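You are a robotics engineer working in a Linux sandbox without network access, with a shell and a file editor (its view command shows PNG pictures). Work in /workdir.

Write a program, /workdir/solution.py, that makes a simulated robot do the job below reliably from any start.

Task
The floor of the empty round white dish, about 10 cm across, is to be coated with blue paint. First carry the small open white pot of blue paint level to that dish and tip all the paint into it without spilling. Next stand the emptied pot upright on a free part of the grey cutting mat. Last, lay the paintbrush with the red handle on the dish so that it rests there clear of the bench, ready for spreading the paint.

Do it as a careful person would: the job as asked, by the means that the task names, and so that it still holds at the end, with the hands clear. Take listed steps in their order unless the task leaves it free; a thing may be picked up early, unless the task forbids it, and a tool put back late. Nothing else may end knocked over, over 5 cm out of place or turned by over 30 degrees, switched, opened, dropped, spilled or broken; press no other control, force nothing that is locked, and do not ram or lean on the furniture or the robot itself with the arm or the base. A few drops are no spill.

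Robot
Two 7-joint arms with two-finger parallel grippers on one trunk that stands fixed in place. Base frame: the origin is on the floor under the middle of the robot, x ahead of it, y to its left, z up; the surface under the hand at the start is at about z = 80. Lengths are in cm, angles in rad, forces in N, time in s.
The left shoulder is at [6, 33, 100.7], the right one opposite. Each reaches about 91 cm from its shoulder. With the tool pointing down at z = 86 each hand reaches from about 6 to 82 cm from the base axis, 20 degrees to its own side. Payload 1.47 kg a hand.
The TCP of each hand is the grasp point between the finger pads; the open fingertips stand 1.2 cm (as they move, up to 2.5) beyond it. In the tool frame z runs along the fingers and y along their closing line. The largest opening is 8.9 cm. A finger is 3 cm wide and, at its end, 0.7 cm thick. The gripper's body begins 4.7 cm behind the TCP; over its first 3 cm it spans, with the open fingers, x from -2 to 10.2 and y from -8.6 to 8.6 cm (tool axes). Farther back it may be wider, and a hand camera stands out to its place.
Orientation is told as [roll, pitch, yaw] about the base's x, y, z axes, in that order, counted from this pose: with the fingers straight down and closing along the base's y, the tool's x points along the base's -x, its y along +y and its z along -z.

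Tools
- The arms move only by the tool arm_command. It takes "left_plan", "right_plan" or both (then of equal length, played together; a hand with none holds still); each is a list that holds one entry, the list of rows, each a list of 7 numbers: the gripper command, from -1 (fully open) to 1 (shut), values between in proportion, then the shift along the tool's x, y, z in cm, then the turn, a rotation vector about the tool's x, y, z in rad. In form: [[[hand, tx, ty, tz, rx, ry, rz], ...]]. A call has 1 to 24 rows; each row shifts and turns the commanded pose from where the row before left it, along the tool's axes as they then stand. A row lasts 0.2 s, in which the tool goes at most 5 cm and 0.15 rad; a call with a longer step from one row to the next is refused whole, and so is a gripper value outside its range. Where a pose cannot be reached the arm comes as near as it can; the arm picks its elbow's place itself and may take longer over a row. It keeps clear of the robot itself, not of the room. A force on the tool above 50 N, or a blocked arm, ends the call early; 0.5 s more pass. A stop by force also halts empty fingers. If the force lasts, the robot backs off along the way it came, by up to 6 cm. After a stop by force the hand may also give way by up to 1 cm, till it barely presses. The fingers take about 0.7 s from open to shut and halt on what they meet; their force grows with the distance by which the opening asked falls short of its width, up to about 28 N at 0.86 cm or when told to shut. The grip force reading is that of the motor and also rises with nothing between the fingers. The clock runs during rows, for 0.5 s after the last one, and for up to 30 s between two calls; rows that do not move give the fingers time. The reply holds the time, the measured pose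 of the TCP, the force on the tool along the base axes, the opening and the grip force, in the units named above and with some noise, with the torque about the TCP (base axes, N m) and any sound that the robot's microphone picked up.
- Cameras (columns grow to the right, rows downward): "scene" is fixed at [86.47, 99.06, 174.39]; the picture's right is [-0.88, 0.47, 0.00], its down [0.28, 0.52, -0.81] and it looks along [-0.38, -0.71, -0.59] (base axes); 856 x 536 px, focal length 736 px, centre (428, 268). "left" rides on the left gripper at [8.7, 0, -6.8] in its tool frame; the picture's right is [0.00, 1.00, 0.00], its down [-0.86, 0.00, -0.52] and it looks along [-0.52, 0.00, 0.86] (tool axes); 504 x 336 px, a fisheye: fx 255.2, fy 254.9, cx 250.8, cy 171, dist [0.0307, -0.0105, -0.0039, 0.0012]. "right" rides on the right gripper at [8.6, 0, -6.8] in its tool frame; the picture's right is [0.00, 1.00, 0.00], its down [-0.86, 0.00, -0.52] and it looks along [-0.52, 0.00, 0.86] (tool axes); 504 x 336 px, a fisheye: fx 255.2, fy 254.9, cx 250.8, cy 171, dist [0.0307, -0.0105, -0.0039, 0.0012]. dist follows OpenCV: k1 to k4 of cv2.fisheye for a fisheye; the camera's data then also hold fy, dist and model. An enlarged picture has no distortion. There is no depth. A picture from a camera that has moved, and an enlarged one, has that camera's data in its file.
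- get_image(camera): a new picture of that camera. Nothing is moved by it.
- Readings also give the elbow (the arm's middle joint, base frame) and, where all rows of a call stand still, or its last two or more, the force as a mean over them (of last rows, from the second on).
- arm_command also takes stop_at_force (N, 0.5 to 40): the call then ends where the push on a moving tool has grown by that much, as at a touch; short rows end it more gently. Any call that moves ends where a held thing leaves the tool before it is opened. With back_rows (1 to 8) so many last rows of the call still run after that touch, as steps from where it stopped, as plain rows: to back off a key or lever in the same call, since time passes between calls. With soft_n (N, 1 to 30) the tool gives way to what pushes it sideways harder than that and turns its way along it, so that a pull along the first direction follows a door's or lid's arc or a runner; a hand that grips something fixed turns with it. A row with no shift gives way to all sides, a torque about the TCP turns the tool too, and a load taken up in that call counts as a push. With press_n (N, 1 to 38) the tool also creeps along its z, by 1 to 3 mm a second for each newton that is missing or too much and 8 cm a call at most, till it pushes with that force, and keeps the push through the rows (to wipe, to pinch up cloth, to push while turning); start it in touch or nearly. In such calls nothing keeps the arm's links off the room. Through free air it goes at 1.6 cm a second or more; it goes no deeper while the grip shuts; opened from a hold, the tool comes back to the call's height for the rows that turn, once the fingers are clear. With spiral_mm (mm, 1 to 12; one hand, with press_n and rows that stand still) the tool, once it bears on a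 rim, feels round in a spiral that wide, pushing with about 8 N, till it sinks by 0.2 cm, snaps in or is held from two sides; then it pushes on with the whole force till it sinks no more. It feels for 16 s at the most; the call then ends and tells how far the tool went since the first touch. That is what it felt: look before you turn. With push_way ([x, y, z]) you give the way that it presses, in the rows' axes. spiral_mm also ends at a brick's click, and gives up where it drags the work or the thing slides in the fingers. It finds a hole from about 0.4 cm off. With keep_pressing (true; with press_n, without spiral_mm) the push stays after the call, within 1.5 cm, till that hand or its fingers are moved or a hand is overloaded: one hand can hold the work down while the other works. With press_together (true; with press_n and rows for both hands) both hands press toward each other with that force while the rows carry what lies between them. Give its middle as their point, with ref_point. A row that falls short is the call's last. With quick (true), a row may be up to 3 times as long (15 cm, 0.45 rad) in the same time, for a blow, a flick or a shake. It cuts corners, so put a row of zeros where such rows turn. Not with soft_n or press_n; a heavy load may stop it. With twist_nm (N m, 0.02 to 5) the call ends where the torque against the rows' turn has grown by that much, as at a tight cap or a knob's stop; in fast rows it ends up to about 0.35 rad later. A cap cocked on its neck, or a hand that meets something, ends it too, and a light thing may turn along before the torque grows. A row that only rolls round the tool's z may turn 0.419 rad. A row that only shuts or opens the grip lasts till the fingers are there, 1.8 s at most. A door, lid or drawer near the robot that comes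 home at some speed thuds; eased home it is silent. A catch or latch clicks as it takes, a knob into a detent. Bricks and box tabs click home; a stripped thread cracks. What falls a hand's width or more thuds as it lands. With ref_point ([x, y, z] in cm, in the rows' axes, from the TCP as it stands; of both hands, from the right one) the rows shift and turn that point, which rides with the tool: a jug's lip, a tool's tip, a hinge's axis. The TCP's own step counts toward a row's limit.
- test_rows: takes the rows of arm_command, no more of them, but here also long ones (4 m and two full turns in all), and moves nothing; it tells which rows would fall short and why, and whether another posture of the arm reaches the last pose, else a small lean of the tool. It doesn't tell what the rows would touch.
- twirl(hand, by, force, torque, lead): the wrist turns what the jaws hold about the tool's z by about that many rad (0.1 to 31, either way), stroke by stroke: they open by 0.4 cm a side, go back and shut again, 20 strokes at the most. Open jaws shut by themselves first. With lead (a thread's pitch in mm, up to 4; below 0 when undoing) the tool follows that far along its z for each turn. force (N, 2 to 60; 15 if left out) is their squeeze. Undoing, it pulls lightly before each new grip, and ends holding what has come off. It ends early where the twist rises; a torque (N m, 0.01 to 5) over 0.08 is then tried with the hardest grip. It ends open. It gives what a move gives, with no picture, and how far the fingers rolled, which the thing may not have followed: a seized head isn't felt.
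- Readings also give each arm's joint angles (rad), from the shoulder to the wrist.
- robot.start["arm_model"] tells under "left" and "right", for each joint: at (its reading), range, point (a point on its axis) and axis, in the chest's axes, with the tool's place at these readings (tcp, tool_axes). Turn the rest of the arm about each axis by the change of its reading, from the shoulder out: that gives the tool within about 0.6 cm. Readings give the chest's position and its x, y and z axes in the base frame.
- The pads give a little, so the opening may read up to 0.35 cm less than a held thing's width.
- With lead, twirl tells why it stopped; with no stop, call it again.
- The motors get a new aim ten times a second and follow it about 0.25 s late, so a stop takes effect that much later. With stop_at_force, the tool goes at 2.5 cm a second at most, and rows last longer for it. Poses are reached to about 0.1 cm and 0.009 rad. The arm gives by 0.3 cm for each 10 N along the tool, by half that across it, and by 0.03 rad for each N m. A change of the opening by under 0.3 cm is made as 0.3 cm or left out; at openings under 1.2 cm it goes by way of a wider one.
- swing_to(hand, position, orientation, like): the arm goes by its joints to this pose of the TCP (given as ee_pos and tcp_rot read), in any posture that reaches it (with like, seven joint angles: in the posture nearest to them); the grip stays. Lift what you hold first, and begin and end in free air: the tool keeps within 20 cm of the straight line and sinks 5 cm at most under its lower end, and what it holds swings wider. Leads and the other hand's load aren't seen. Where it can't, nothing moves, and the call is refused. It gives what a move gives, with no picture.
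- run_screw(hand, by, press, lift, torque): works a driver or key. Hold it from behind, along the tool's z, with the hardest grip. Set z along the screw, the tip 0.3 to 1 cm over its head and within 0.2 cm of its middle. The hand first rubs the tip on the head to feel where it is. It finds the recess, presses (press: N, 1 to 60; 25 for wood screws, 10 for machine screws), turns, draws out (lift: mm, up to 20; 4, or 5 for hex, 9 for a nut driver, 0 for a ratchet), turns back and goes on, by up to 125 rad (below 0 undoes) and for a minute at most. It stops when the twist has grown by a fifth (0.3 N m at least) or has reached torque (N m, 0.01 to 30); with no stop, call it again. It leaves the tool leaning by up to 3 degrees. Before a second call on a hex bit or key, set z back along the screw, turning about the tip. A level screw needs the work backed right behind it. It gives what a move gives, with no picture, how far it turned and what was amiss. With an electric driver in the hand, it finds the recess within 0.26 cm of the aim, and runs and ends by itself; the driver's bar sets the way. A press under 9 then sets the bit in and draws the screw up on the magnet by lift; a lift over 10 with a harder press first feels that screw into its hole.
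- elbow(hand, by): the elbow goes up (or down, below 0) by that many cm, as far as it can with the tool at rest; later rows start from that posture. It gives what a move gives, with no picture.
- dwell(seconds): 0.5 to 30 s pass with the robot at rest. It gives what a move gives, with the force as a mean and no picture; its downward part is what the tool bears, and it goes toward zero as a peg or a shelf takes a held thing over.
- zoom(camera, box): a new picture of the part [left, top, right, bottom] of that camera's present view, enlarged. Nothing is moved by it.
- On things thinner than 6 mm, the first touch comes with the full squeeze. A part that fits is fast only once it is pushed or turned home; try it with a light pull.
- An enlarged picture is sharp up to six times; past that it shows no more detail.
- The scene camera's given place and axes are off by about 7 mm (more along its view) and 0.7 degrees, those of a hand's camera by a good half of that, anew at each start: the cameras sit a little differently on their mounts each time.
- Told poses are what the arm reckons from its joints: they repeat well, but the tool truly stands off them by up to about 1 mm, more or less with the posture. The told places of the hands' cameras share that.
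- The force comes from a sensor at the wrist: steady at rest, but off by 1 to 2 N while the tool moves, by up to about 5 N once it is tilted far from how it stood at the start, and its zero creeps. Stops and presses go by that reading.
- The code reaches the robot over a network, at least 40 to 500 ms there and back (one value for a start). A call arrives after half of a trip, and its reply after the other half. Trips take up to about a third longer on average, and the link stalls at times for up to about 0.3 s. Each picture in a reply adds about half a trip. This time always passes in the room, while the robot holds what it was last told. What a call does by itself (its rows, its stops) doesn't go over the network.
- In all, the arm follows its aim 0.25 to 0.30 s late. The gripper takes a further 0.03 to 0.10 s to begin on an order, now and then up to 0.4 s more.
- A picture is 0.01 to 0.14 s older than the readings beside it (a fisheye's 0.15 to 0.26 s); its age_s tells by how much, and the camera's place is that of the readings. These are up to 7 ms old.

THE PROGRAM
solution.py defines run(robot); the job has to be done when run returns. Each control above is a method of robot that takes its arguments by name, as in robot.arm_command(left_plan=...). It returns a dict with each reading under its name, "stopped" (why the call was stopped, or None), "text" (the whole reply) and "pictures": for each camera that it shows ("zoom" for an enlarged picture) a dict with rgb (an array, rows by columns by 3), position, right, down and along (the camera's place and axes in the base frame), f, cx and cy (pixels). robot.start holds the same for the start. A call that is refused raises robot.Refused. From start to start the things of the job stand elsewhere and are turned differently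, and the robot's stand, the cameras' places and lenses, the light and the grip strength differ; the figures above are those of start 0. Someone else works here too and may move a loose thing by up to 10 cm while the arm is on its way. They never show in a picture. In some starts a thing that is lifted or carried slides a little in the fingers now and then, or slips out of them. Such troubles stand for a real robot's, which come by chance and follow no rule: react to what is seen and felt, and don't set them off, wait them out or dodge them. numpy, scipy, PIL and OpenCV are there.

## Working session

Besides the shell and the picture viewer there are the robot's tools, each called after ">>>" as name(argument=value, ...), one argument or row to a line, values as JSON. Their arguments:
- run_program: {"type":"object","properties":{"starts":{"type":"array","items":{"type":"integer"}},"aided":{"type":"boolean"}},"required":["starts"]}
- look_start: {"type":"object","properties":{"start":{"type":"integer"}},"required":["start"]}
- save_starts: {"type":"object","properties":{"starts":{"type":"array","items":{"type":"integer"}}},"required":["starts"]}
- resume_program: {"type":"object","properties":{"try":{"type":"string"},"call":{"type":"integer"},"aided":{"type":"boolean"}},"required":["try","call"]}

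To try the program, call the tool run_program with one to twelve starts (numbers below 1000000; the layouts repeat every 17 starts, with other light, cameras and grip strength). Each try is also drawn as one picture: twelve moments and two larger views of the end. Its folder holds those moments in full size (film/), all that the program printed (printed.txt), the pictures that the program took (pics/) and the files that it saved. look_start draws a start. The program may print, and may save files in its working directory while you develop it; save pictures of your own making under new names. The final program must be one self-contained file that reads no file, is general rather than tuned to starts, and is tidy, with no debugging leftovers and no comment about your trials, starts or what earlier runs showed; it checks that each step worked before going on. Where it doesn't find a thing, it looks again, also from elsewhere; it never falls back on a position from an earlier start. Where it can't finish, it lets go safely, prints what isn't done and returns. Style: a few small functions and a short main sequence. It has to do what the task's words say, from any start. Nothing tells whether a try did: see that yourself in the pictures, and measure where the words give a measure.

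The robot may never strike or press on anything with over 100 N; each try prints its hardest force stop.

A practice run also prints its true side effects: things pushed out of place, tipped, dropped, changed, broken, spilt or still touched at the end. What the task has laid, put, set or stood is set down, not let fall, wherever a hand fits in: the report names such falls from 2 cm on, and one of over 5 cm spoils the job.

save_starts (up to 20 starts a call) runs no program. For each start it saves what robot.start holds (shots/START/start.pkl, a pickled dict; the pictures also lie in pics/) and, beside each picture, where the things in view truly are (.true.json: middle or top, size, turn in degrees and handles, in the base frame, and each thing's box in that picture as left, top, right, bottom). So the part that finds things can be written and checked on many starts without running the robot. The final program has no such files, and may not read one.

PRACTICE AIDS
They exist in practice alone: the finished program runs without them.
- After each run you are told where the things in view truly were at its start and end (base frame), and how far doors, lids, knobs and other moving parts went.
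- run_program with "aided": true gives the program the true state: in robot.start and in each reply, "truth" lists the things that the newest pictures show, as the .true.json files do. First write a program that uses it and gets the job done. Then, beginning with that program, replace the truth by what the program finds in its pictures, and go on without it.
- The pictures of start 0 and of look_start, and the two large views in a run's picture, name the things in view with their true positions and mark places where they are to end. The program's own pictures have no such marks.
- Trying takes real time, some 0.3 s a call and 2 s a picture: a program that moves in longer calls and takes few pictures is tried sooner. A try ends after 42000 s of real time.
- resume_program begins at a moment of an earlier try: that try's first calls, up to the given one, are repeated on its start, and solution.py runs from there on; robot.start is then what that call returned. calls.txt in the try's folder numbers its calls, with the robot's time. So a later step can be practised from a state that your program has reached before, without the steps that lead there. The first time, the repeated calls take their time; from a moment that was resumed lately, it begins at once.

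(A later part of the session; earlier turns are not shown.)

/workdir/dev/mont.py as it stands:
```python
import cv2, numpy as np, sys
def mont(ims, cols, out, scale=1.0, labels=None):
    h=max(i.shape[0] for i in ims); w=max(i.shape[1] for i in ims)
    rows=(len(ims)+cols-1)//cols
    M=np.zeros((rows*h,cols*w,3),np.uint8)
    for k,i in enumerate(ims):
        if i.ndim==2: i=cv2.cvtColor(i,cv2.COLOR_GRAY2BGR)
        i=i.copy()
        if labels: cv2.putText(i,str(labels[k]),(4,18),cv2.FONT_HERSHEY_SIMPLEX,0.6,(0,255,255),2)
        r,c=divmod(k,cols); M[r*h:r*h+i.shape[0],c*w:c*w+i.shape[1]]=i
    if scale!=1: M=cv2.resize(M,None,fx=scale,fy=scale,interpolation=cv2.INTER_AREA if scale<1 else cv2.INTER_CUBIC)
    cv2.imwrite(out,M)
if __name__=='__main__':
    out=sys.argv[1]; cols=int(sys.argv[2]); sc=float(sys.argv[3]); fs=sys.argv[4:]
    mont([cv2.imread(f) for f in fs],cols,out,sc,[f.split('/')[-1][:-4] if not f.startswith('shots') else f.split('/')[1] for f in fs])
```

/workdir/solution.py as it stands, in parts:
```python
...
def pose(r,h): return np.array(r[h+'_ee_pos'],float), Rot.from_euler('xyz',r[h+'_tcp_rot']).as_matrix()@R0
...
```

>>> run_program(
  starts=[11],
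  aided=true,
)

```text
start 11: the program ran to its end; ended at 52 s after 43 calls; force stops 0; side effects: blue pot is still touched; picture: runs/003_start11/film.png
truly, at the start (base frame, cm): blue paint pot middle [48.5, -36.9, 82.0], turned 161.0 degrees; white dish middle [32.1, -14.8, 81.2], turned 20.0 degrees; cutting mat top [69.0, 0.0, 80.2], turned -90.0 degrees; red paintbrush middle [45.3, 1.7, 80.3], turned 97.0 degrees; steel rule middle [68.5, -10.0, 80.2], turned -90.0 degrees; model torpedo middle [72.2, 3.2, 80.6], turned -77.0 degrees; model torpedo middle [75.0, -2.3, 80.6], turned -165.0 degrees
truly, at the end (base frame, cm): blue paint pot middle [34.5, -18.3, 85.7], turned -157.0 degrees; white dish middle [32.1, -14.8, 81.2], turned 20.0 degrees; cutting mat top [69.0, 0.0, 80.2], turned -90.0 degrees; red paintbrush middle [45.3, 1.7, 80.3], turned 97.0 degrees; lilac tape piece middle [66.2, -28.1, 80.7], its own corners [[64.0, -26.4, 81.3], [64.1, -30.0, 81.2], [68.6, -29.8, 80.6], [68.4, -26.2, 80.6]], 100% lying open; steel rule middle [68.5, -10.0, 80.2], turned -90.0 degrees; lilac tape piece middle [66.3, -33.0, 80.7], its own corners [[64.3, -31.1, 81.2], [64.0, -34.7, 81.3], [68.5, -35.0, 80.6], [68.7, -31.4, 80.6]], 100% lying open; lilac tape piece middle [66.1, -37.8, 80.7], its own corners [[63.9, -36.1, 81.3], [64.0, -39.7, 81.3], [68.5, -39.5, 80.6], [68.3, -35.9, 80.6]], 100% lying open; white tile top [73.5, -32.8, 80.6], turned -90.0 degrees; model torpedo middle [75.0, -2.3, 80.6], turned -165.0 degrees; model torpedo middle [72.2, 3.2, 80.6], turned -77.0 degrees
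truly, parts that move: airbrush power button slides from 0 (shut) to 2 (open) mm: -0 at the start, -0 to -0 on the way, -0 at the end; airbrush trigger slides from 0 (shut) to 4 (open) mm: -0 at the start, -0 to -0 on the way, -0 at the end; tweezers leg turns from 4 (shut) to 0 (open) degrees: 4.2 at the start, 4.2 to 4.2 on the way, 4.2 at the end
pot', 'centre': [33.1, -16.2, 86.4], 'size': [5.0, 5.0, 4.0], 'yaw': -144.0, 'tilt': 100, 'foot_top_z': [83.3, 89.5]} {'name': 'white dish', 'centre': [32.1, -14.8, 81.2], 'size': [10.0, 9.8, 2.5], 'yaw': 20.0, 'tilt': 0, 'foot_top_z': [80.0, 82.5]}
115 40.0 [0.2, 1.3, 0.8] [-0.01, 0.239, 1.218, 2.438, -0.955, 1.587, -0.391] [ 0.04225492 -0.08455238  0.0233358 ]
{'name': 'blue paint pot', 'centre': [32.5, -15.4, 88.0], 'size': [5.0, 5.0, 4.0], 'yaw': -141.0, 'tilt': 115, 'foot_top_z': [84.6, 91.4]} {'name': 'white dish', 'centre': [32.1, -14.8, 81.2], 'size': [10.0, 9.8, 2.5], 'yaw': 20.0, 'tilt': 0, 'foot_top_z': [80.0, 82.5]}
[{'name': 'blue paint pot', 'centre': [34.5, -18.3, 85.7], 'size': [5.0, 5.0, 4.0], 'yaw': -157.0, 'tilt': 2, 'foot_top_z': [83.6, 87.8]}, {'name': 'white dish', 'centre': [32.1, -14.8, 81.2], 'size': [10.0, 9.8, 2.5], 'yaw': 20.0, 'tilt': 0, 'foot_top_z': [80.0, 82.5]}, {'name': 'cutting mat', 'top': [69.0, 0.0, 80.2], 'size': [40.0, 24.0], 'yaw': -90.0}, {'name': 'red paintbrush', 'centre': [45.3, 1.7, 80.3], 'size': [17.4, 0.7, 0.7], 'yaw': 97.0, 'tilt': 1, 'foot_top_z': [79.9, 80.8]}, {'name': 'lilac tape piece', 'centre': [66.2, -28.1, 80.7], 'corners': [[68.6, -29.8, 80.6], [68.4, -26.2, 80.6], [64.0, -26.4, 81.3], [64.1, -30.0, 81.2]], 'top_z': 81.3, 'own_corners': [[64.0, -26.4, 81.3], [64.1, -30.0, 81.2], [68.6, -29.8, 80.6], [68.4, -26.2, 80.6]], 'lies_open': 1.0}, {'name': 'steel rule', 'centre':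 [68.5, -10.0, 80.2], 'size': [15.8, 1.2, 0.0], 'yaw': -90.0, 'tilt': 0, 'foot_top_z': [80.2, 80.2]}, {'name': 'lilac tape piece', 'centre': [66.3, -33.0, 80.7], 'corners': [[68.7, -31.4, 80.6], [64.3, -31.1, 81.2], [64.0, -34.7, 81.3], [68.5, -35.0, 80.6]], 'top_z': 81.3, 'own_corners': [[64.3, -31.1, 81.2], [64.0, -34.7, 81.3], [68.5, -35.0, 80.6], [68.7, -31.4, 80.6]], 'lies_open': 1.0}, {'name': 'lilac tape piece', 'centre': [66.1, -37.8, 80.7], 'corners': [[68.5, -39.5, 80.6], [68.3, -35.9, 80.6], [63.9, -36.1, 81.3], [64.0, -39.7, 81.3]], 'top_z': 81.3, 'own_corners': [[63.9, -36.1, 81.3], [64.0, -39.7, 81.3], [68.5, -39.5, 80.6], [68.3, -35.9, 80.6]], 'lies_open': 1.0}, {'name': 'white tile', 'top': [73.5, -32.8, 80.6], 'size': [13.6, 13.6], 'yaw': -90.0}, {'name': 'model torpedo', 'centre': [75.0, -2.3, 80.6], 'size': [10.0, 0.7, 0.7], 'yaw': -165.0, 'tilt': 0, 'foot_top_z': [80.2, 80.9]}, {'name': 'model torpedo', 'centre': [72.2, 3.2, 80.6], 'size': [10.0, 0.7, 0.7], 'yaw': -77.0, 'tilt': 0, 'foot_top_z': [80.2, 80.9]}]
```

```bash
cd /workdir; ls runs runs/003_start11/pics | tr '\n' ' '; echo; cut -c1-230 runs/003_start11/printed.txt | grep -v '^left\|^chest' | head -70; python3 dev/mont.py view/a.png 4 0.5 runs/003_start11/pics/*zoom*.png; python3 dev/mont.py view/b.png 4 0.85 runs/003_start11/pics/0*right.png
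```

```text
runs: 002_start11 003_start11  runs/003_start11/pics: 000_left.json 000_left.png 000_right.json 000_right.png 000_scene.json 000_scene.png 004_right.json 004_right.png 006_right.json 006_right.png 008_right.json 008_right.png 009_zoom.json 009_zoom.png 012_right.json 012_right.png 013_zoom.json 013_zoom.png 015_right.json 015_right.png 018_right.json 018_right.png 019_zoom.json 019_zoom.png 021_zoom.json 021_zoom.png 022_right.json 022_right.png 025_zoom.json 025_zoom.png 026_right.json 026_right.png 028_zoom.json 028_zoom.png 029_right.json 029_right.png 032_zoom.json 032_zoom.png 033_right.json 033_right.png 035_zoom.json 035_zoom.png 036_right.json 036_right.png 039_zoom.json 039_zoom.png 040_right.json 040_right.png 042_zoom.json 042_zoom.png 043_right.json 043_right.png 046_zoom.json 046_zoom.png 047_right.json 047_right.png 050_zoom.json 050_zoom.png 051_right.json 051_right.png 
[-0.13718727  0.05606846 -0.40116408  2.23238434  0.95707294  1.37182589
 -2.30967067] True
clock: 5.1
right_ee_pos: [48.53, -36.92, 94.79]
right_tcp_rot: [0.004, 0.962, -1.831]
right_force: [0.6, 0.0, 0.4]
right_ft_torque: [-0.01, 0.05, 0.11]
right_grip_width: 8.88
right_finger_force: 0.0
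right_joint angles: [-0.051, 0.063, -0.492, 2.229, 0.962, 1.381, -2.318]
right_elbow: [12.3, -35.79, 129.7]
[{'name': 'blue paint pot', 'centre': [48.5, -36.9, 82.0], 'size': [5.0, 5.0, 4.0], 'yaw': 161.0, 'tilt': 0, 'foot_top_z': [80.0, 84.0]}, {'name': 'white dish', 'centre': [32.1, -14.8, 81.2], 'size': [10.0, 9.8, 2.5], 'yaw': 20.0,
right t 6.7 err [-0.03 -0.01  0.07] 0.002 w 8.88 F [0.4, -0.4, 0.0] q [-0.162, 0.206, -0.37, 2.26, 1.038, 1.306, -2.47]
{'name': 'blue paint pot', 'centre': [48.5, -36.9, 82.0], 'size': [5.0, 5.0, 4.0], 'yaw': 161.0, 'tilt': 0, 'foot_top_z': [80.0, 84.0]}
right t 8.7 err [-0.01  0.02 -0.01] 0.003 w 8.88 F [0.4, 0.0, 0.1] q [-0.176, 0.335, -0.346, 2.255, 1.108, 1.265, -2.585]
clock: 12.7
right_ee_pos: [48.5, -36.88, 82.79]
right_tcp_rot: [-0.004, 0.958, -1.847]
right_force: [0.5, -0.2, 0.1]
right_mean force: [0.59, -0.14, 0.1]
right_ft_torque: [0.05, 0.04, 0.12]
right_grip_width: 4.97
right_finger_force: 23.0
right_joint angles: [-0.175, 0.332, -0.347, 2.26, 1.114, 1.26, -2.583]
right_elbow: [19.72, -37.19, 126.8]
right joints allow a turn about the tool's z of: [5.585, -0.349]
right t 15.4 err [-0.05 -0.08 -0.03] 0.004 w 4.91 F [0.1, 0.1, -0.5] q [-0.173, 0.244, -0.358, 2.26, 1.056, 1.292, -2.505]
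{'name': 'blue paint pot', 'centre': [48.5, -37.1, 85.5], 'size': [5.0, 5.0, 4.0], 'yaw': 157.0, 'tilt': 0, 'foot_top_z': [83.5, 87.5]}
right t 20.4 err [-0.06  0.02 -0.01] 0.002 w 4.91 F [0.7, -0.8, -0.7] q [0.082, 0.11, -0.099, 2.409, 0.749, 1.388, -2.646]
[{'name': 'blue paint pot', 'centre': [34.4, -18.1, 85.5], 'size': [5.0, 5.0, 4.0], 'yaw': -154.0, 'tilt': 0, 'foot_top_z': [83.5, 87.5]}, {'name': 'white dish', 'centre': [32.1, -14.8, 81.2], 'size': [10.0, 9.8, 2.5], 'yaw': 20.0
25 23.2 [0.6, -0.5, -1.1] [0.173, -0.197, 0.019, 2.576, 0.555, 1.059, -2.344] [ 0.01314067  0.02648509 -0.02420746]
{'name': 'blue paint pot', 'centre': [34.6, -18.4, 86.4], 'size': [5.0, 5.0, 4.0], 'yaw': -152.0, 'tilt': 25, 'foot_top_z': [83.4, 89.4]} {'name': 'white dish', 'centre': [32.1, -14.8, 81.2], 'size': [10.0, 9.8, 2.5], 'yaw': 20.0,
40 26.0 [0.4, -0.3, -0.9] [0.194, -0.311, 0.154, 2.642, 0.375, 0.922, -2.089] [ 0.04490069 -0.00548945  0.00810654]
{'name': 'blue paint pot', 'centre': [34.6, -18.3, 86.7], 'size': [5.0, 5.0, 4.0], 'yaw': -151.0, 'tilt': 39, 'foot_top_z': [83.4, 90.1]} {'name': 'white dish', 'centre': [32.1, -14.8, 81.2], 'size': [10.0, 9.8, 2.5], 'yaw': 20.0,
55 28.9 [0.3, -0.2, -0.2] [0.182, -0.393, 0.335, 2.704, 0.175, 0.817, -1.803] [0.03137831 0.03236407 0.02610587]
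{'name': 'blue paint pot', 'centre': [34.4, -18.0, 86.8], 'size': [5.0, 5.0, 4.0], 'yaw': -150.0, 'tilt': 54, 'foot_top_z': [83.3, 90.3]} {'name': 'white dish', 'centre': [32.1, -14.8, 81.2], 'size': [10.0, 9.8, 2.5], 'yaw': 20.0,
70 31.7 [0.0, 0.3, 0.5] [0.127, -0.414, 0.559, 2.721, -0.063, 0.784, -1.489] [-0.0079328  -0.00488758 -0.04688795]
{'name': 'blue paint pot', 'centre': [34.0, -17.5, 86.6], 'size': [5.0, 5.0, 4.0], 'yaw': -148.0, 'tilt': 69, 'foot_top_z': [83.2, 90.0]} {'name': 'white dish', 'centre': [32.1, -14.8, 81.2], 'size': [10.0, 9.8, 2.5], 'yaw': 20.0,
85 34.5 [-0.4, 0.5, -0.2] [0.023, -0.365, 0.834, 2.683, -0.328, 0.85, -1.136] [-0.02995933 -0.03297042 -0.01452282]
{'name': 'blue paint pot', 'centre': [33.6, -17.0, 86.2], 'size': [5.0, 5.0, 4.0], 'yaw': -146.0, 'tilt': 85, 'foot_top_z': [83.2, 89.3]} {'name': 'white dish', 'centre': [32.1, -14.8, 81.2], 'size': [10.0, 9.8, 2.5], 'yaw': 20.0,
100 37.2 [0.0, 0.8, 0.6] [-0.087, -0.187, 1.108, 2.581, -0.635, 1.079, -0.761] [-0.00689476  0.01994249  0.0096028 ]
{'name': 'blue paint pot', 'centre': [33.1, -16.2, 86.4], 'size': [5.0, 5.0, 4.0], 'yaw': -144.0, 'tilt': 100, 'foot_top_z': [83.3, 89.5]} {'name': 'white dish', 'centre': [32.1, -14.8, 81.2], 'size': [10.0, 9.8, 2.5], 'yaw': 20.0
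115 40.0 [0.2, 1.3, 0.8] [-0.01, 0.239, 1.218, 2.438, -0.955, 1.587, -0.391] [ 0.04225492 -0.08455238  0.0233358 ]
{'name': 'blue paint pot', 'centre': [32.5, -15.4, 88.0], 'size': [5.0, 5.0, 4.0], 'yaw': -141.0, 'tilt': 115, 'foot_top_z': [84.6, 91.4]} {'name': 'white dish', 'centre': [32.1, -14.8, 81.2], 'size': [10.0, 9.8, 2.5], 'yaw': 20.0
[{'name': 'blue paint pot', 'centre': [34.5, -18.3, 85.7], 'size': [5.0, 5.0, 4.0], 'yaw': -157.0, 'tilt': 2, 'foot_top_z': [83.6, 87.8]}, {'name': 'white dish', 'centre': [32.1, -14.8, 81.2], 'size': [10.0, 9.8, 2.5], 'yaw': 20.0
```

View /workdir/view/a.png

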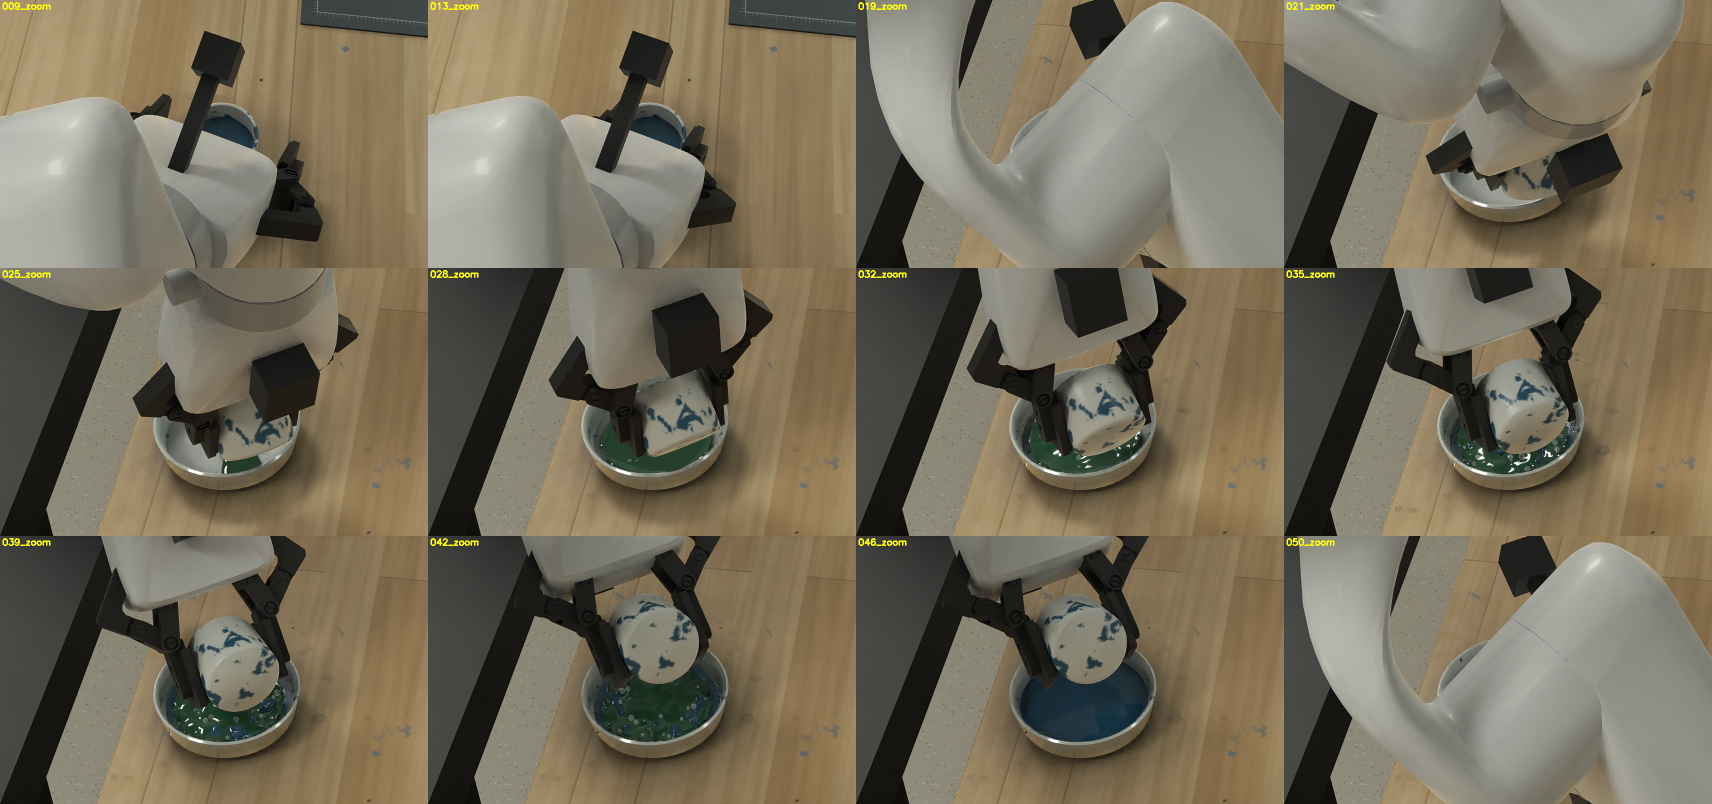

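View /workdir/view/b.png

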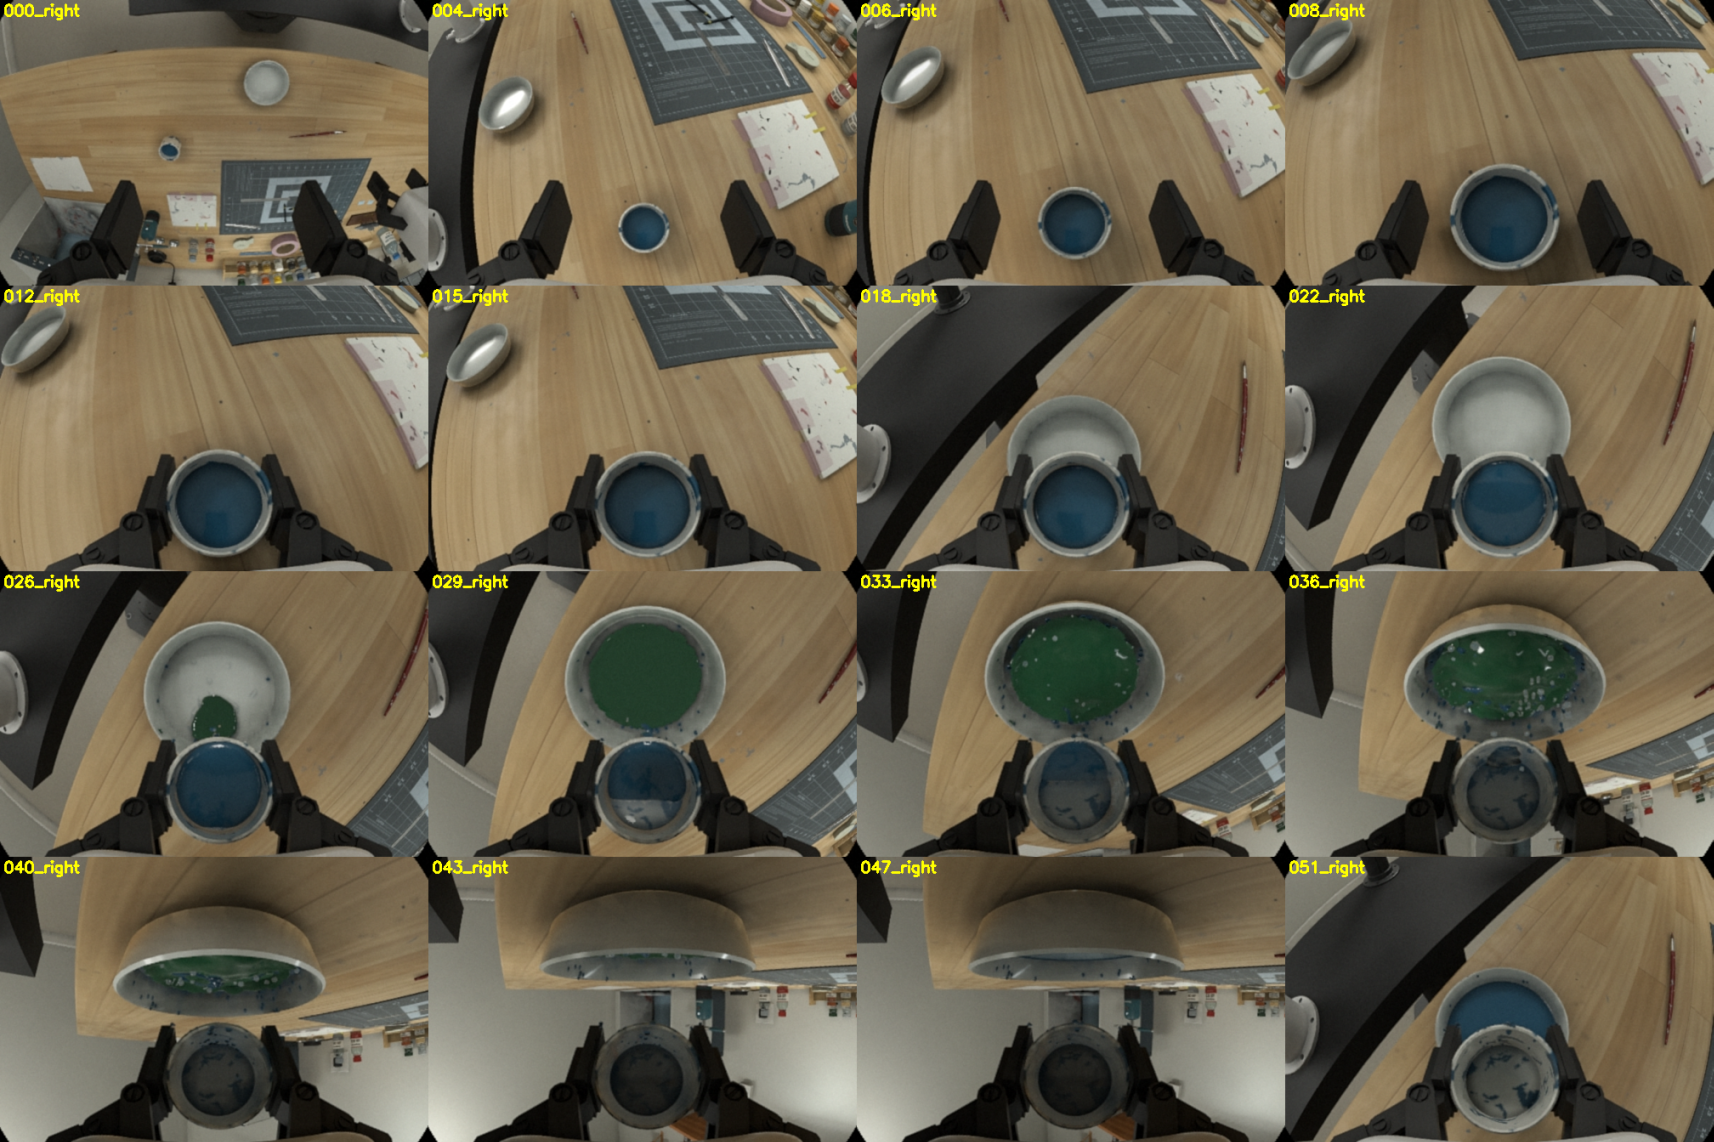

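```bash
cd /workdir; python3 dev/mont.py view/a.png 2 1.7 runs/003_start11/pics/{026,029,033,051}_right.png; tail -c 600 runs/003_start11/printed.txt; cat runs/003_start11/calls.txt | tr '\n' ';'
```

```text
 80.7], 'corners': [[68.5, -39.5, 80.6], [68.3, -35.9, 80.6], [63.9, -36.1, 81.3], [64.0, -39.7, 81.3]], 'top_z': 81.3, 'own_corners': [[63.9, -36.1, 81.3], [64.0, -39.7, 81.3], [68.5, -39.5, 80.6], [68.3, -35.9, 80.6]], 'lies_open': 1.0}, {'name': 'white tile', 'top': [73.5, -32.8, 80.6], 'size': [13.6, 13.6], 'yaw': -90.0}, {'name': 'model torpedo', 'centre': [75.0, -2.3, 80.6], 'size': [10.0, 0.7, 0.7], 'yaw': -165.0, 'tilt': 0, 'foot_top_z': [80.2, 80.9]}, {'name': 'model torpedo', 'centre': [72.2, 3.2, 80.6], 'size': [10.0, 0.7, 0.7], 'yaw': -77.0, 'tilt': 0, 'foot_top_z': [80.2, 80.9]}]
1 2.5 s arm_command;2 5.1 s swing_to;3 5.3 s get_image;4 6.7 s arm_command;5 6.9 s get_image;6 8.7 s arm_command;7 8.9 s get_image;8 9.3 s zoom;9 12.7 s arm_command;10 12.9 s get_image;11 13.3 s zoom;12 15.4 s arm_command;13 15.7 s get_image;14 20.4 s arm_command;15 20.7 s get_image;16 21.1 s zoom;17 23.2 s arm_command;18 23.5 s zoom;19 23.9 s get_image;20 26.0 s arm_command;21 26.3 s zoom;22 26.7 s get_image;23 28.9 s arm_command;24 29.1 s zoom;25 29.5 s get_image;26 31.7 s arm_command;27 31.9 s zoom;28 32.4 s get_image;29 34.5 s arm_command;30 34.7 s zoom;31 35.1 s get_image;32 37.2 s arm_command;33 37.5 s zoom;34 37.9 s get_image;35 40.0 s arm_command;36 40.3 s zoom;37 40.7 s get_image;38 45.6 s dwell;39 45.9 s zoom;40 46.3 s get_image;41 51.0 s arm_command;42 51.3 s zoom;43 51.7 s get_image;
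```

View /workdir/view/a.png

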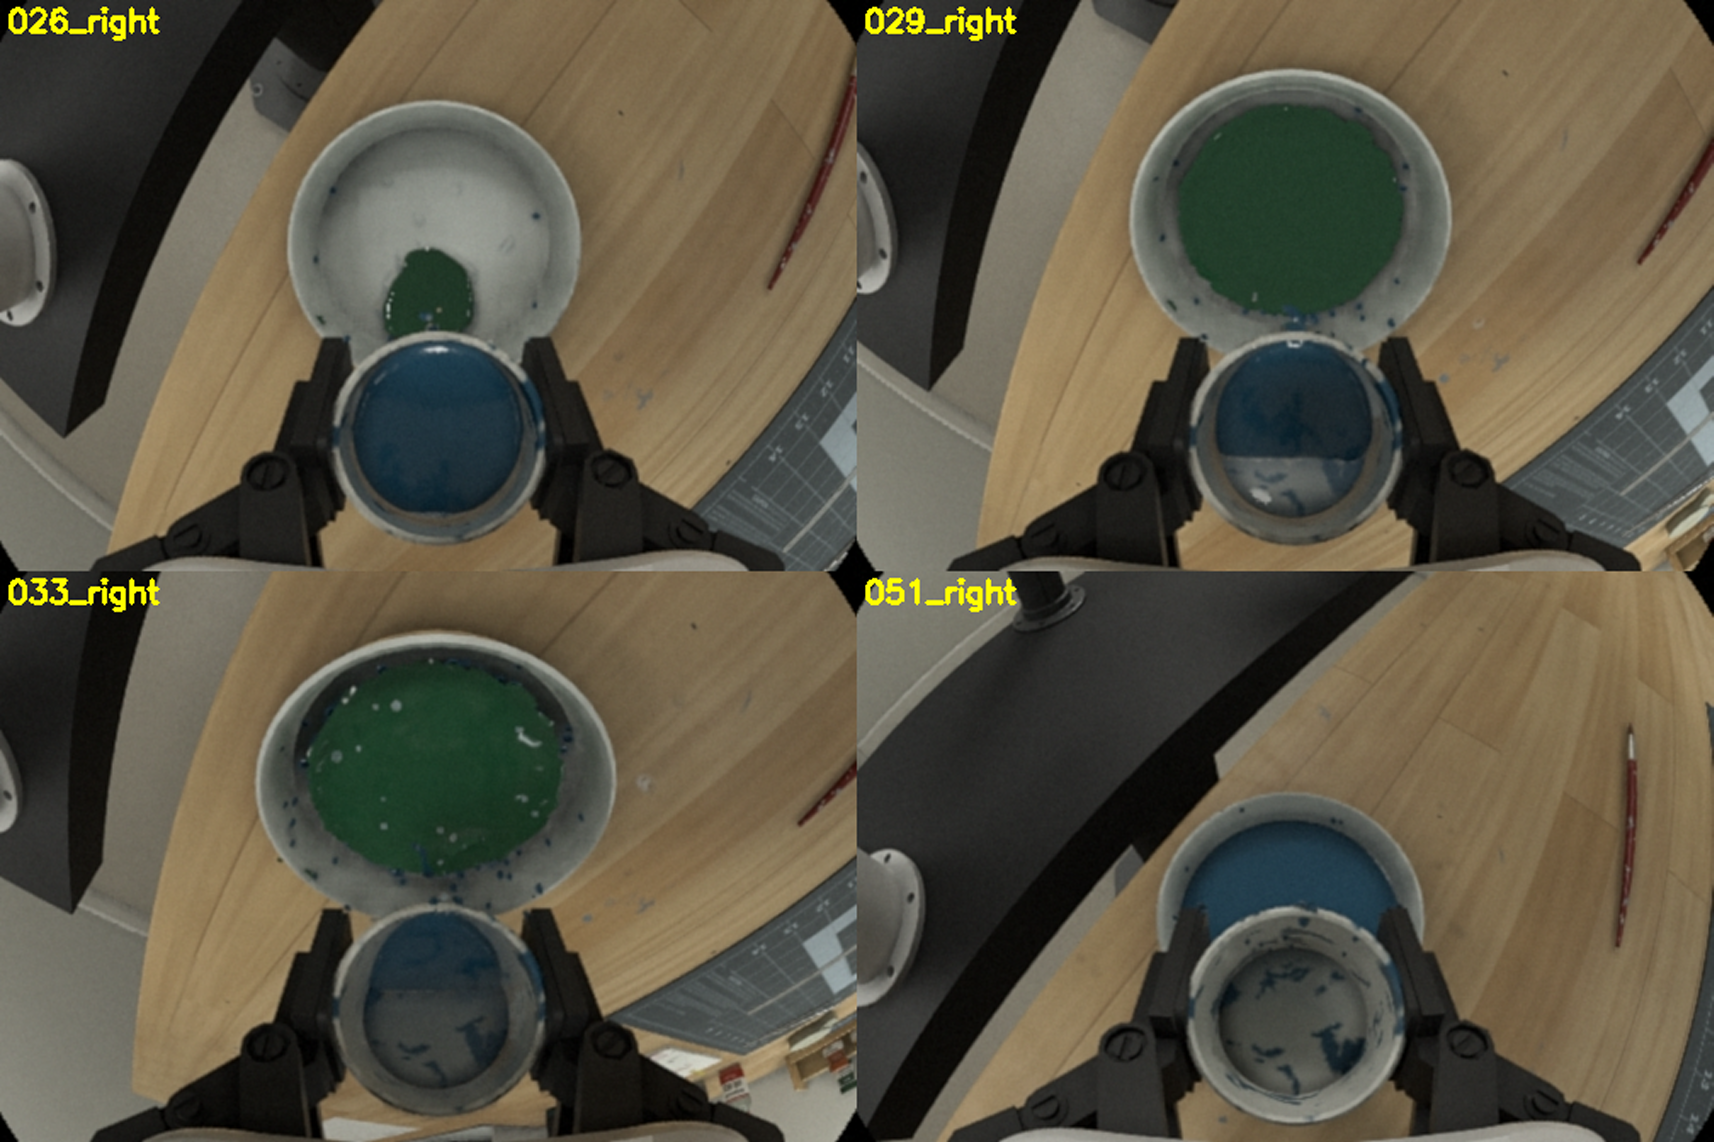

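```bash
cd /workdir; cat > dev/a1.py <<'E'
import numpy as np, cv2, json
from scipy.spatial.transform import Rotation
BENCH=80.0; POT_R,POT_H=2.5,4.0; DISH_R,DISH_H=5.0,2.5
LEAN=np.radians(55); UP=np.array([0,0,1.]); GRASP=2.8
def ahead(h): return np.array([np.cos(h),np.sin(h),0.])
def axes(pose):
    return Rotation.from_euler('yz',[pose[4],pose[3]+np.pi]).as_matrix()@np.diag([-1.,1,-1])
def wrap(a): return (a+np.pi)%(2*np.pi)-np.pi
class Stop(Exception): pass
LOG=[]
class Hand:
    def __init__(s,robot,name):
        s.robot,s.name=robot,name; s.side=1 if name=='left' else -1
        s.shoulder=np.array([6.,33*s.side]); s.grip=-1.; s.pose=np.array([0,0,0,-s.side*np.pi,0.]); s.read(robot.start)
    def read(s,r):
        s.reply=r; s.R=Rotation.from_euler('xyz',r[s.name+'_tcp_rot']).as_matrix()@np.diag([-1.,1,-1])
        h=np.arctan2(s.R[0,1],-s.R[1,1]); h=s.pose[3]+wrap(h-s.pose[3])
        s.pose=np.r_[r[s.name+'_ee_pos'],h,np.arctan2(s.R[:,2]@ahead(h),-s.R[2,2])]; s.width=r[s.name+'_grip_width']
    def at(s,xy,z,turn,lean):
        d=np.array(xy[:2])-s.shoulder
        return np.array([xy[0],xy[1],z,np.arctan2(d[1],d[0])+turn,lean])
    def rows(s,path):
        p,R,out=s.pose[:3],s.R,[]
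        for q in path:
            S=axes(q); out.append([s.grip,*(R.T@(q[:3]-p)).tolist(),*Rotation.from_matrix(R.T@S).as_rotvec().tolist()]); p,R=q[:3],S
        return out
    def can(s,goals):
        path=[];a=s.pose
        for g in goals:
            n=int(max(abs(g[3]-a[3]),abs(g[4]-a[4]))/1.0)+1
            path+=[a+(g-a)*k/n for k in range(1,n+1)]; a=g
        t=s.robot.test_rows(**{s.name+'_plan':[s.rows(path)]})['text']
        if 'every row' not in t: print('  test',s.name,len(path),t[:170])
        return 'every row' in t
    def play(s,path,**kw):
        for i in range(0,len(path),24):
            s.read(s.robot.arm_command(**{s.name+'_plan':[s.rows(path[i:i+24])]},**kw))
            if s.reply['stopped']:
                print('STOP',s.reply['clock'],s.reply['stopped'],s.reply[s.name+'_force'],s.pose.round(2)); return s.reply['stopped']
        e=s.pose-path[-1]
        if np.abs(e[:3]).max()>0.3 or np.abs(e[3:]).max()>0.02: print('SHORT',e.round(2),s.reply['text'][:100])
    def go(s,goal,speed=1.0,**kw):
        d=goal-s.pose; n=max(3,int(np.ceil(1.6/speed*max(np.linalg.norm(d[:3])/4.5,np.linalg.norm(d[3:])/0.14))))
        return s.play([s.pose+d*(1-np.cos(np.pi*k/n))/2 for k in range(1,n+1)],**kw)
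    def jaws(s,width,step=0.5):
        g=lambda w:float(np.clip(1-2*w/8.9,-1,1))
        n=max(1,int(np.ceil(abs(width-s.width)/step))); rows=[[g(w),0,0,0,0,0,0] for w in np.linspace(s.width,width,n+1)[1:]]
        s.grip=g(width); s.read(s.robot.arm_command(**{s.name+'_plan':[rows+rows[-1:]]}))
        print('jaws',s.width,s.reply[s.name+'_finger_force'])
    def look(s,tag,cam=None):
        r=s.robot.get_image(camera=cam or s.name)
        T={o['name']:o for o in r['truth'] if o['name'] in NAMES}
        for k,o in T.items():
            if k in W and k!=HELD[0] and np.linalg.norm(np.array(o.get('centre',o.get('top')))-W[k].get('centre',W[k].get('top')))>0.5: print('MOVED',tag,k,W[k].get('centre'),o.get('centre'),W[k]['yaw'],o['yaw'],'hand',s.pose[:3])
            W[k]=o
        LOG.append(dict(tag=tag,cam=cam or s.name,pose=s.pose.tolist(),width=s.width,truth=T,all=dict(W))); json.dump(LOG,open('log.json','w'))
        if HELD[0] in T:
            o=T[HELD[0]]; print('  held',tag,s.reply['clock'],(s.R.T@(np.array(o['centre'])-s.pose[:3])).round(1),'tilt',o['tilt'],'lean',round(np.degrees(s.pose[4])),'w',s.width)
POT,DISH,MAT,BRUSH=NAMES=['blue paint pot','white dish','cutting mat','red paintbrush']
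W={}; HELD=[None]
def xy(n): return np.array(W[n].get('centre',W[n].get('top'))[:2])
def up(p,dz): return p+[0,0,dz,0,0]
def pour_pose(dish,heading,th):
    d=ahead(heading); lip=POT_R*(np.cos(th)*d-np.sin(th)*UP)+(POT_H-GRASP)*(np.sin(th)*d+np.cos(th)*UP)
    p=np.r_[dish,BENCH+DISH_H+0.6+POT_H*max(np.cos(th),0)]+0.3*d-lip; b=th-LEAN
    p[2]=max(p[2],BENCH+2.0-(7*np.cos(b)-10.4*np.sin(b)))
    return np.r_[p,heading,LEAN-th]
def park(h):
    h.go(np.r_[h.pose[:2],max(h.pose[2],102),h.pose[3:]])
    h.go(h.at([28,52*h.side],118,-h.side*2.0,0))
def strain(h,pts): return max(abs(np.linalg.norm(p-h.shoulder)-42) for p in pts)
def run(robot):
    W.clear(); LOG.clear(); HELD[0]=None
    for o in robot.start['truth']:
        if o['name'] in NAMES: W[o['name']]=o
    hands=[Hand(robot,n) for n in ('left','right')]
    h,o=sorted(hands,key=lambda h:strain(h,[xy(POT),xy(DISH)]))
    park(o); o.look('park')
    spot=xy(MAT)+[-7,h.side*12]
    plan=None
    for sgn in (-h.side,h.side):
        for t in (90,70,110):
            t=sgn*np.radians(t); g=h.at(xy(POT),BENCH+GRASP,t,LEAN); hp=h.at(xy(DISH),0,sgn*np.pi/2,0)[3]
            way=[h.at(xy(POT),105,t,0),up(g,12),g,up(g,4)]+[pour_pose(xy(DISH),hp,th) for th in (0,0.7,1.4,2.0,1.0,0)]+[h.at(spot,BENCH+GRASP+4,sgn*1.1,LEAN)]
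            pts=g[:3]+np.array([[0,6,0],[0,-6,0],[-5.6,0,-8],[-5.6,0,-12]])@axes(g).T
            if np.linalg.norm(pts[:,:2]-xy(DISH),axis=1).min()>7.5 and h.can(way): plan=t; break
        if plan: break
    print('plan',h.name,np.degrees(plan)); sgn=np.sign(plan)
    h.go(way[0]); h.look('high')
    for dz in (12,5,0):
        for k in range(3):
            p=xy(POT); h.go(h.at(p,BENCH+GRASP+dz,plan,LEAN),speed=0.6); h.look(f'pot{dz}')
            if np.linalg.norm(p-xy(POT))<0.4: break
            h.go(np.r_[h.pose[:2],BENCH+GRASP+max(dz,5),h.pose[3:]])
    h.jaws(5.8,1.0); h.jaws(4.0,0.35); HELD[0]=POT; h.look('gripped')
    if h.go(up(h.pose,3.5),speed=0.2): h.look('lost'); return
    h.look('lifted')
    for back in (7,0):
        hp=h.at(xy(DISH),0,sgn*np.pi/2,0)[3]; g=pour_pose(xy(DISH),hp,0); g[:3]-=back*ahead(hp); g[2]+=0.4*(back>0)
        if h.go(g,speed=0.45): h.look('lost'); return
        h.look(f'dish{back}')
    a=0
    for b in (0.5,1.2,2.0):
        if h.play([pour_pose(xy(DISH),hp,t) for t in np.linspace(a,b,25)[1:]]): h.look('lost'); return
        a=b; h.look(f'tilt{b}')
    robot.dwell(seconds=3); h.look('drained')
    if h.play([pour_pose(xy(DISH),hp,t) for t in np.linspace(a,0,21)[1:]]): h.look('lost'); return
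    h.look('righted')
    for t in (70,55,90,40):
        g=h.at(spot,BENCH+0.2+GRASP,sgn*np.radians(t),LEAN)
        if h.can([up(g,4),g]): break
    if h.go(up(g,4),speed=0.6): h.look('lost'); return
    h.look('overmat')
    h.go(up(g,1.0),speed=0.4); h.look('nearmat')
    h.go(up(g,-0.6),speed=0.1,stop_at_force=3); print('set',h.pose[2]-g[2],h.reply[h.name+'_force']); h.look('down')
    h.jaws(8.0,0.6); HELD[0]=None; h.go(up(h.pose,9),speed=0.5); h.look('released'); print(W[POT])
    h.go(np.r_[h.pose[:2]-[8,0],102,h.pose[3],0]); h.look('leaving')
    h2,o=sorted(hands,key=lambda h:strain(h,[xy(BRUSH),xy(DISH)]))
    if h2 is not h: park(h)
    h=h2
    def over(z):
        g=h.at(xy(BRUSH),z,0,0); t=wrap(2*(np.radians(W[BRUSH]['yaw'])-g[3]+h.side*0.9))/2-h.side*0.9; g[3]+=t; return g,t
    h.jaws(5,9)
    for z in (100,90,85):
        for k in range(3):
            p=xy(BRUSH); h.go(over(z)[0]); h.look(f'brush{z}')
            if np.linalg.norm(p-xy(BRUSH))<0.4: break
    h.jaws(2.0,9); g,t=over(83.2); h.go(g,speed=0.4); h.look('brushlow')
    h.go(up(g,-1.5),speed=0.06,stop_at_force=3); print('touch',h.pose[2],h.reply[h.name+'_force'])
    h.go(up(h.pose,0.3),speed=0.2); h.jaws(0,0.5); zg=h.pose[2]; HELD[0]=BRUSH; h.look('bgripped')
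    if h.go(up(h.pose,4.5),speed=0.3): h.look('lost'); h.look('lost','scene'); return
    h.look('blifted')
    for k in range(2):
        if h.go(h.at(xy(DISH),zg+4.5,t,0),speed=0.6): h.look('lost'); h.look('lost','scene'); return
        h.look('boverdish')
    h.go(np.r_[h.pose[:2],zg+2.3,h.pose[3:]],speed=0.08,stop_at_force=2.5); print('lay',h.pose[2]-zg,h.reply[h.name+'_force']); h.look('bdown')
    h.jaws(1.6,0.4); HELD[0]=None; robot.dwell(seconds=1); h.look('bopen'); print(W[BRUSH])
    h.jaws(3.0,0.7); h.go(up(h.pose,8),speed=0.4); h.look('bleft'); park(h); robot.dwell(seconds=3); h.look('end','scene'); print(W[BRUSH],W[DISH])
E
cp dev/a1.py solution.py
```

```text
(no output)
```

>>> run_program(
  starts=[0,15],
  aided=true,
)

```text
start 0: the program crashed; ended at 57 s after 31 calls; force stops 0; side effects: blue pot tipped; blue pot is still touched; picture: runs/004_start0/film.png
truly, at the start (base frame, cm): blue paint pot middle [37.5, -29.5, 82.0], turned -106.0 degrees; white dish middle [25.4, 5.4, 81.2], turned 12.0 degrees; cutting mat top [64.0, -5.0, 80.2], turned -90.0 degrees; red paintbrush middle [30.2, 30.6, 80.3], turned 122.0 degrees
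truly, at the end (base frame, cm): blue paint pot middle [27.8, 3.7, 86.9], turned -102.0 degrees; white dish middle [25.4, 5.4, 81.2], turned 12.0 degrees; cutting mat top [64.0, -5.0, 80.2], turned -90.0 degrees; red paintbrush middle [30.2, 30.6, 80.3], turned 122.0 degrees; model torpedo middle [67.2, -1.8, 80.6], turned -77.0 degrees; steel rule middle [63.5, -15.0, 80.2], turned -90.0 degrees; model torpedo middle [70.0, -7.3, 80.6], turned -165.0 degrees
truly, parts that move: airbrush trigger slides from 0 (shut) to 4 (open) mm: -0 at the start, -0 to -0 on the way, -0 at the end; airbrush power button slides from 0 (shut) to 2 (open) mm: -0 at the start, -0 to -0 on the way, -0 at the end; tweezers leg turns from 4 (shut) to 0 (open) degrees: 4.2 at the start, 4.2 to 4.2 on the way, 4.2 at the end
plan right 90.0
jaws 5.8 0.1
jaws 4.93 27.5
  held gripped 24.0 [-0.7  0.   0.5] tilt 0 lean 55 w 4.93
  held lifted 26.4 [-0.6 -0.   0.5] tilt 0 lean 55 w 4.9
  held dish7 33.2 [-1.  -0.   0.4] tilt 3 lean 55 w 4.82
  held dish0 35.3 [-1.   0.   0.4] tilt 2 lean 55 w 4.82
  held tilt0.5 41.0 [-1.  -0.   0.5] tilt 26 lean 26 w 4.82
  held tilt1.2 46.8 [-1.   0.   0.4] tilt 66 lean -14 w 4.82
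SHORT [ 1.66 -1.39 -0.71  0.    0.51] clock: 52.5
left_ee_pos: [28.0, 52.02, 118.04]
left_tcp_rot: [0.0, 0.005, 1.852]
left_force: [-0.3, 
  held tilt2.0 52.5 [-1.  -0.   0.4] tilt 83 lean -30 w 4.82
  held drained 52.5 [-1.   0.1  0.4] tilt 83 lean -30 w 4.82
Traceback (most recent call last):
  File "solution.py", line 107, in run
    if h.play([pour_pose(xy(DISH),hp,t) for t in np.linspace(a,0,21)[1:]]): h.look('lost'); return
       ~~~~~~^^^^^^^^^^^^^^^^^^^^^^^^^^^^^^^^^^^^^^^^^^^^^^^^^^^^^^^^^^^^^
  File "solution.py", line 37, in play
    s.read(s.robot.arm_command(**{s.name+'_plan':[s.rows(path[i:i+24])]},**kw))
           ~~~~~~~~~~~~~~~~~~~^^^^^^^^^^^^^^^^^^^^^^^^^^^^^^^^^^^^^^^^^^^^^^^^
Refused: row 1 steps farther than a row can; nothing moved

start 15: the program ran to its end; ended at 125 s after 75 calls; force stops 0; side effects: none; picture: runs/004_start15/film.png
truly, at the start (base frame, cm): blue paint pot middle [42.3, 4.1, 82.0], turned -163.0 degrees; white dish middle [43.6, 24.7, 81.2], turned -82.0 degrees; cutting mat top [69.0, 5.0, 80.2], turned -90.0 degrees; red paintbrush middle [39.0, 47.0, 80.3], turned 151.0 degrees
truly, at the end (base frame, cm): blue paint pot middle [62.1, 17.0, 82.2], turned -118.0 degrees; white dish middle [43.6, 24.7, 81.2], turned -82.0 degrees; cutting mat top [69.0, 5.0, 80.2], turned -90.0 degrees; red paintbrush middle [43.6, 24.8, 82.8], turned 116.0 degrees
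truly, parts that move: tweezers leg turns from 4 (shut) to 0 (open) degrees: 4.2 at the start, 4.2 to 4.2 on the way, 4.2 at the end; holder arm turns from -100 (shut) to 100 (open) degrees: 0 at the start, 0 to 0 on the way, 0 at the end; holder clip turns from 0 (shut) to 26 (open) degrees: -0 at the start, -0 to -0 on the way, -0 at the end; mixer power button slides from 0 (shut) to 2 (open) mm: -0 at the start, -0 to -0 on the way, -0 at the end
plan left -90.0
jaws 5.83 0.1
jaws 4.97 27.6
  held gripped 23.6 [-0.6  0.   0.5] tilt 0 lean 55 w 4.97
  held lifted 26.1 [-0.6 -0.1  0.5] tilt 0 lean 55 w 4.97
  held dish7 32.1 [-0.6 -0.   0.5] tilt 0 lean 55 w 4.97
  held dish0 34.4 [-0.7 -0.   0.4] tilt 0 lean 55 w 4.97
  held tilt0.5 40.3 [-0.7  0.   0.5] tilt 29 lean 27 w 4.97
  held tilt1.2 46.2 [-0.7 -0.   0.4] tilt 69 lean -14 w 4.92
  held tilt2.0 52.2 [-0.7 -0.1  0.5] tilt 115 lean -59 w 4.92
  held drained 52.2 [-0.7 -0.1  0.5] tilt 115 lean -59 w 4.92
  held righted 61.4 [-0.6  0.   0.5] tilt 0 lean 55 w 4.92
  held overmat 65.3 [-0.7 -0.1  0.5] tilt 0 lean 55 w 4.92
  held nearmat 67.0 [-0.6  0.   0.5] tilt 0 lean 55 w 4.92
STOP 69.2 stopped in row 6 (left hand): the force on the tool changed by as much as was asked; the commanded pose now lies on the row's line, as far along as the tool got [-2.6, 1.9, -1.4] [62.1  17.03 83.02 -1.5   0.96]
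set 0.01999999999999602 [-2.6, 1.9, -1.4]
  held down 69.2 [-0.7  0.   0.5] tilt 0 lean 55 w 4.92
jaws 7.99 0.0
{'name': 'blue paint pot', 'centre': [62.1, 17.0, 82.2], 'size': [5.0, 5.0, 4.0], 'yaw': -118.0, 'tilt': 0, 'foot_top_z': [80.2, 84.2]}
jaws 4.99 0.1
jaws 1.99 0.1
STOP 91.7 stopped in row 6 (left hand): the force on the tool changed by as much as was asked; the commanded pose now lies on the row's line, as far along as the tool got [-0.1, 0.1, 0.7] [39.03 47.02 82.53 -0.51 -0.  ]
touch 82.53 [-0.1, 0.1, 0.7]
jaws 0.67 23.7
  held bgripped 95.8 [-0.   0.   2.5] tilt 1 lean 0 w 0.67
  held blifted 98.1 [-0.  -0.   2.4] tilt 1 lean 0 w 0.67
  held boverdish 102.0 [-0.1  0.   2.5] tilt 4 lean 0 w 0.65
  held boverdish 103.8 [-0.   0.   2.5] tilt 5 lean 0 w 0.65
STOP 107.2 stopped in row 10 (left hand): the force on the tool changed by as much as was asked; the commanded pose now lies on the row's line, as far along as the tool got [-0.2, -0.1, 1.3] [43.62 24.8  85.2  -1.12 -0.  ]
lay 2.450000000000003 [-0.2, -0.1, 1.3]
  held bdown 107.2 [0.  0.  2.4] tilt 0 lean 0 w 0.65
jaws 1.56 0.0
{'name': 'red paintbrush', 'centre': [43.6, 24.8, 82.8], 'size': [17.4, 0.7, 0.7], 'yaw': 116.0, 'tilt': 0, 'foot_top_z': [82.4, 83.2]}
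jaws 3.0 0.1
{'name': 'red paintbrush', 'centre': [43.6, 24.8, 82.8], 'size': [17.4, 0.7, 0.7], 'yaw': 116.0, 'tilt': 0, 'foot_top_z': [82.4, 83.2]} {'name': 'white dish', 'centre': [43.6, 24.7, 81.2], 'size': [10.0, 9.8, 2.5], 'yaw': -82.0, 'tilt': 0, 'foot_top_z': [80.0, 82.5]}
```

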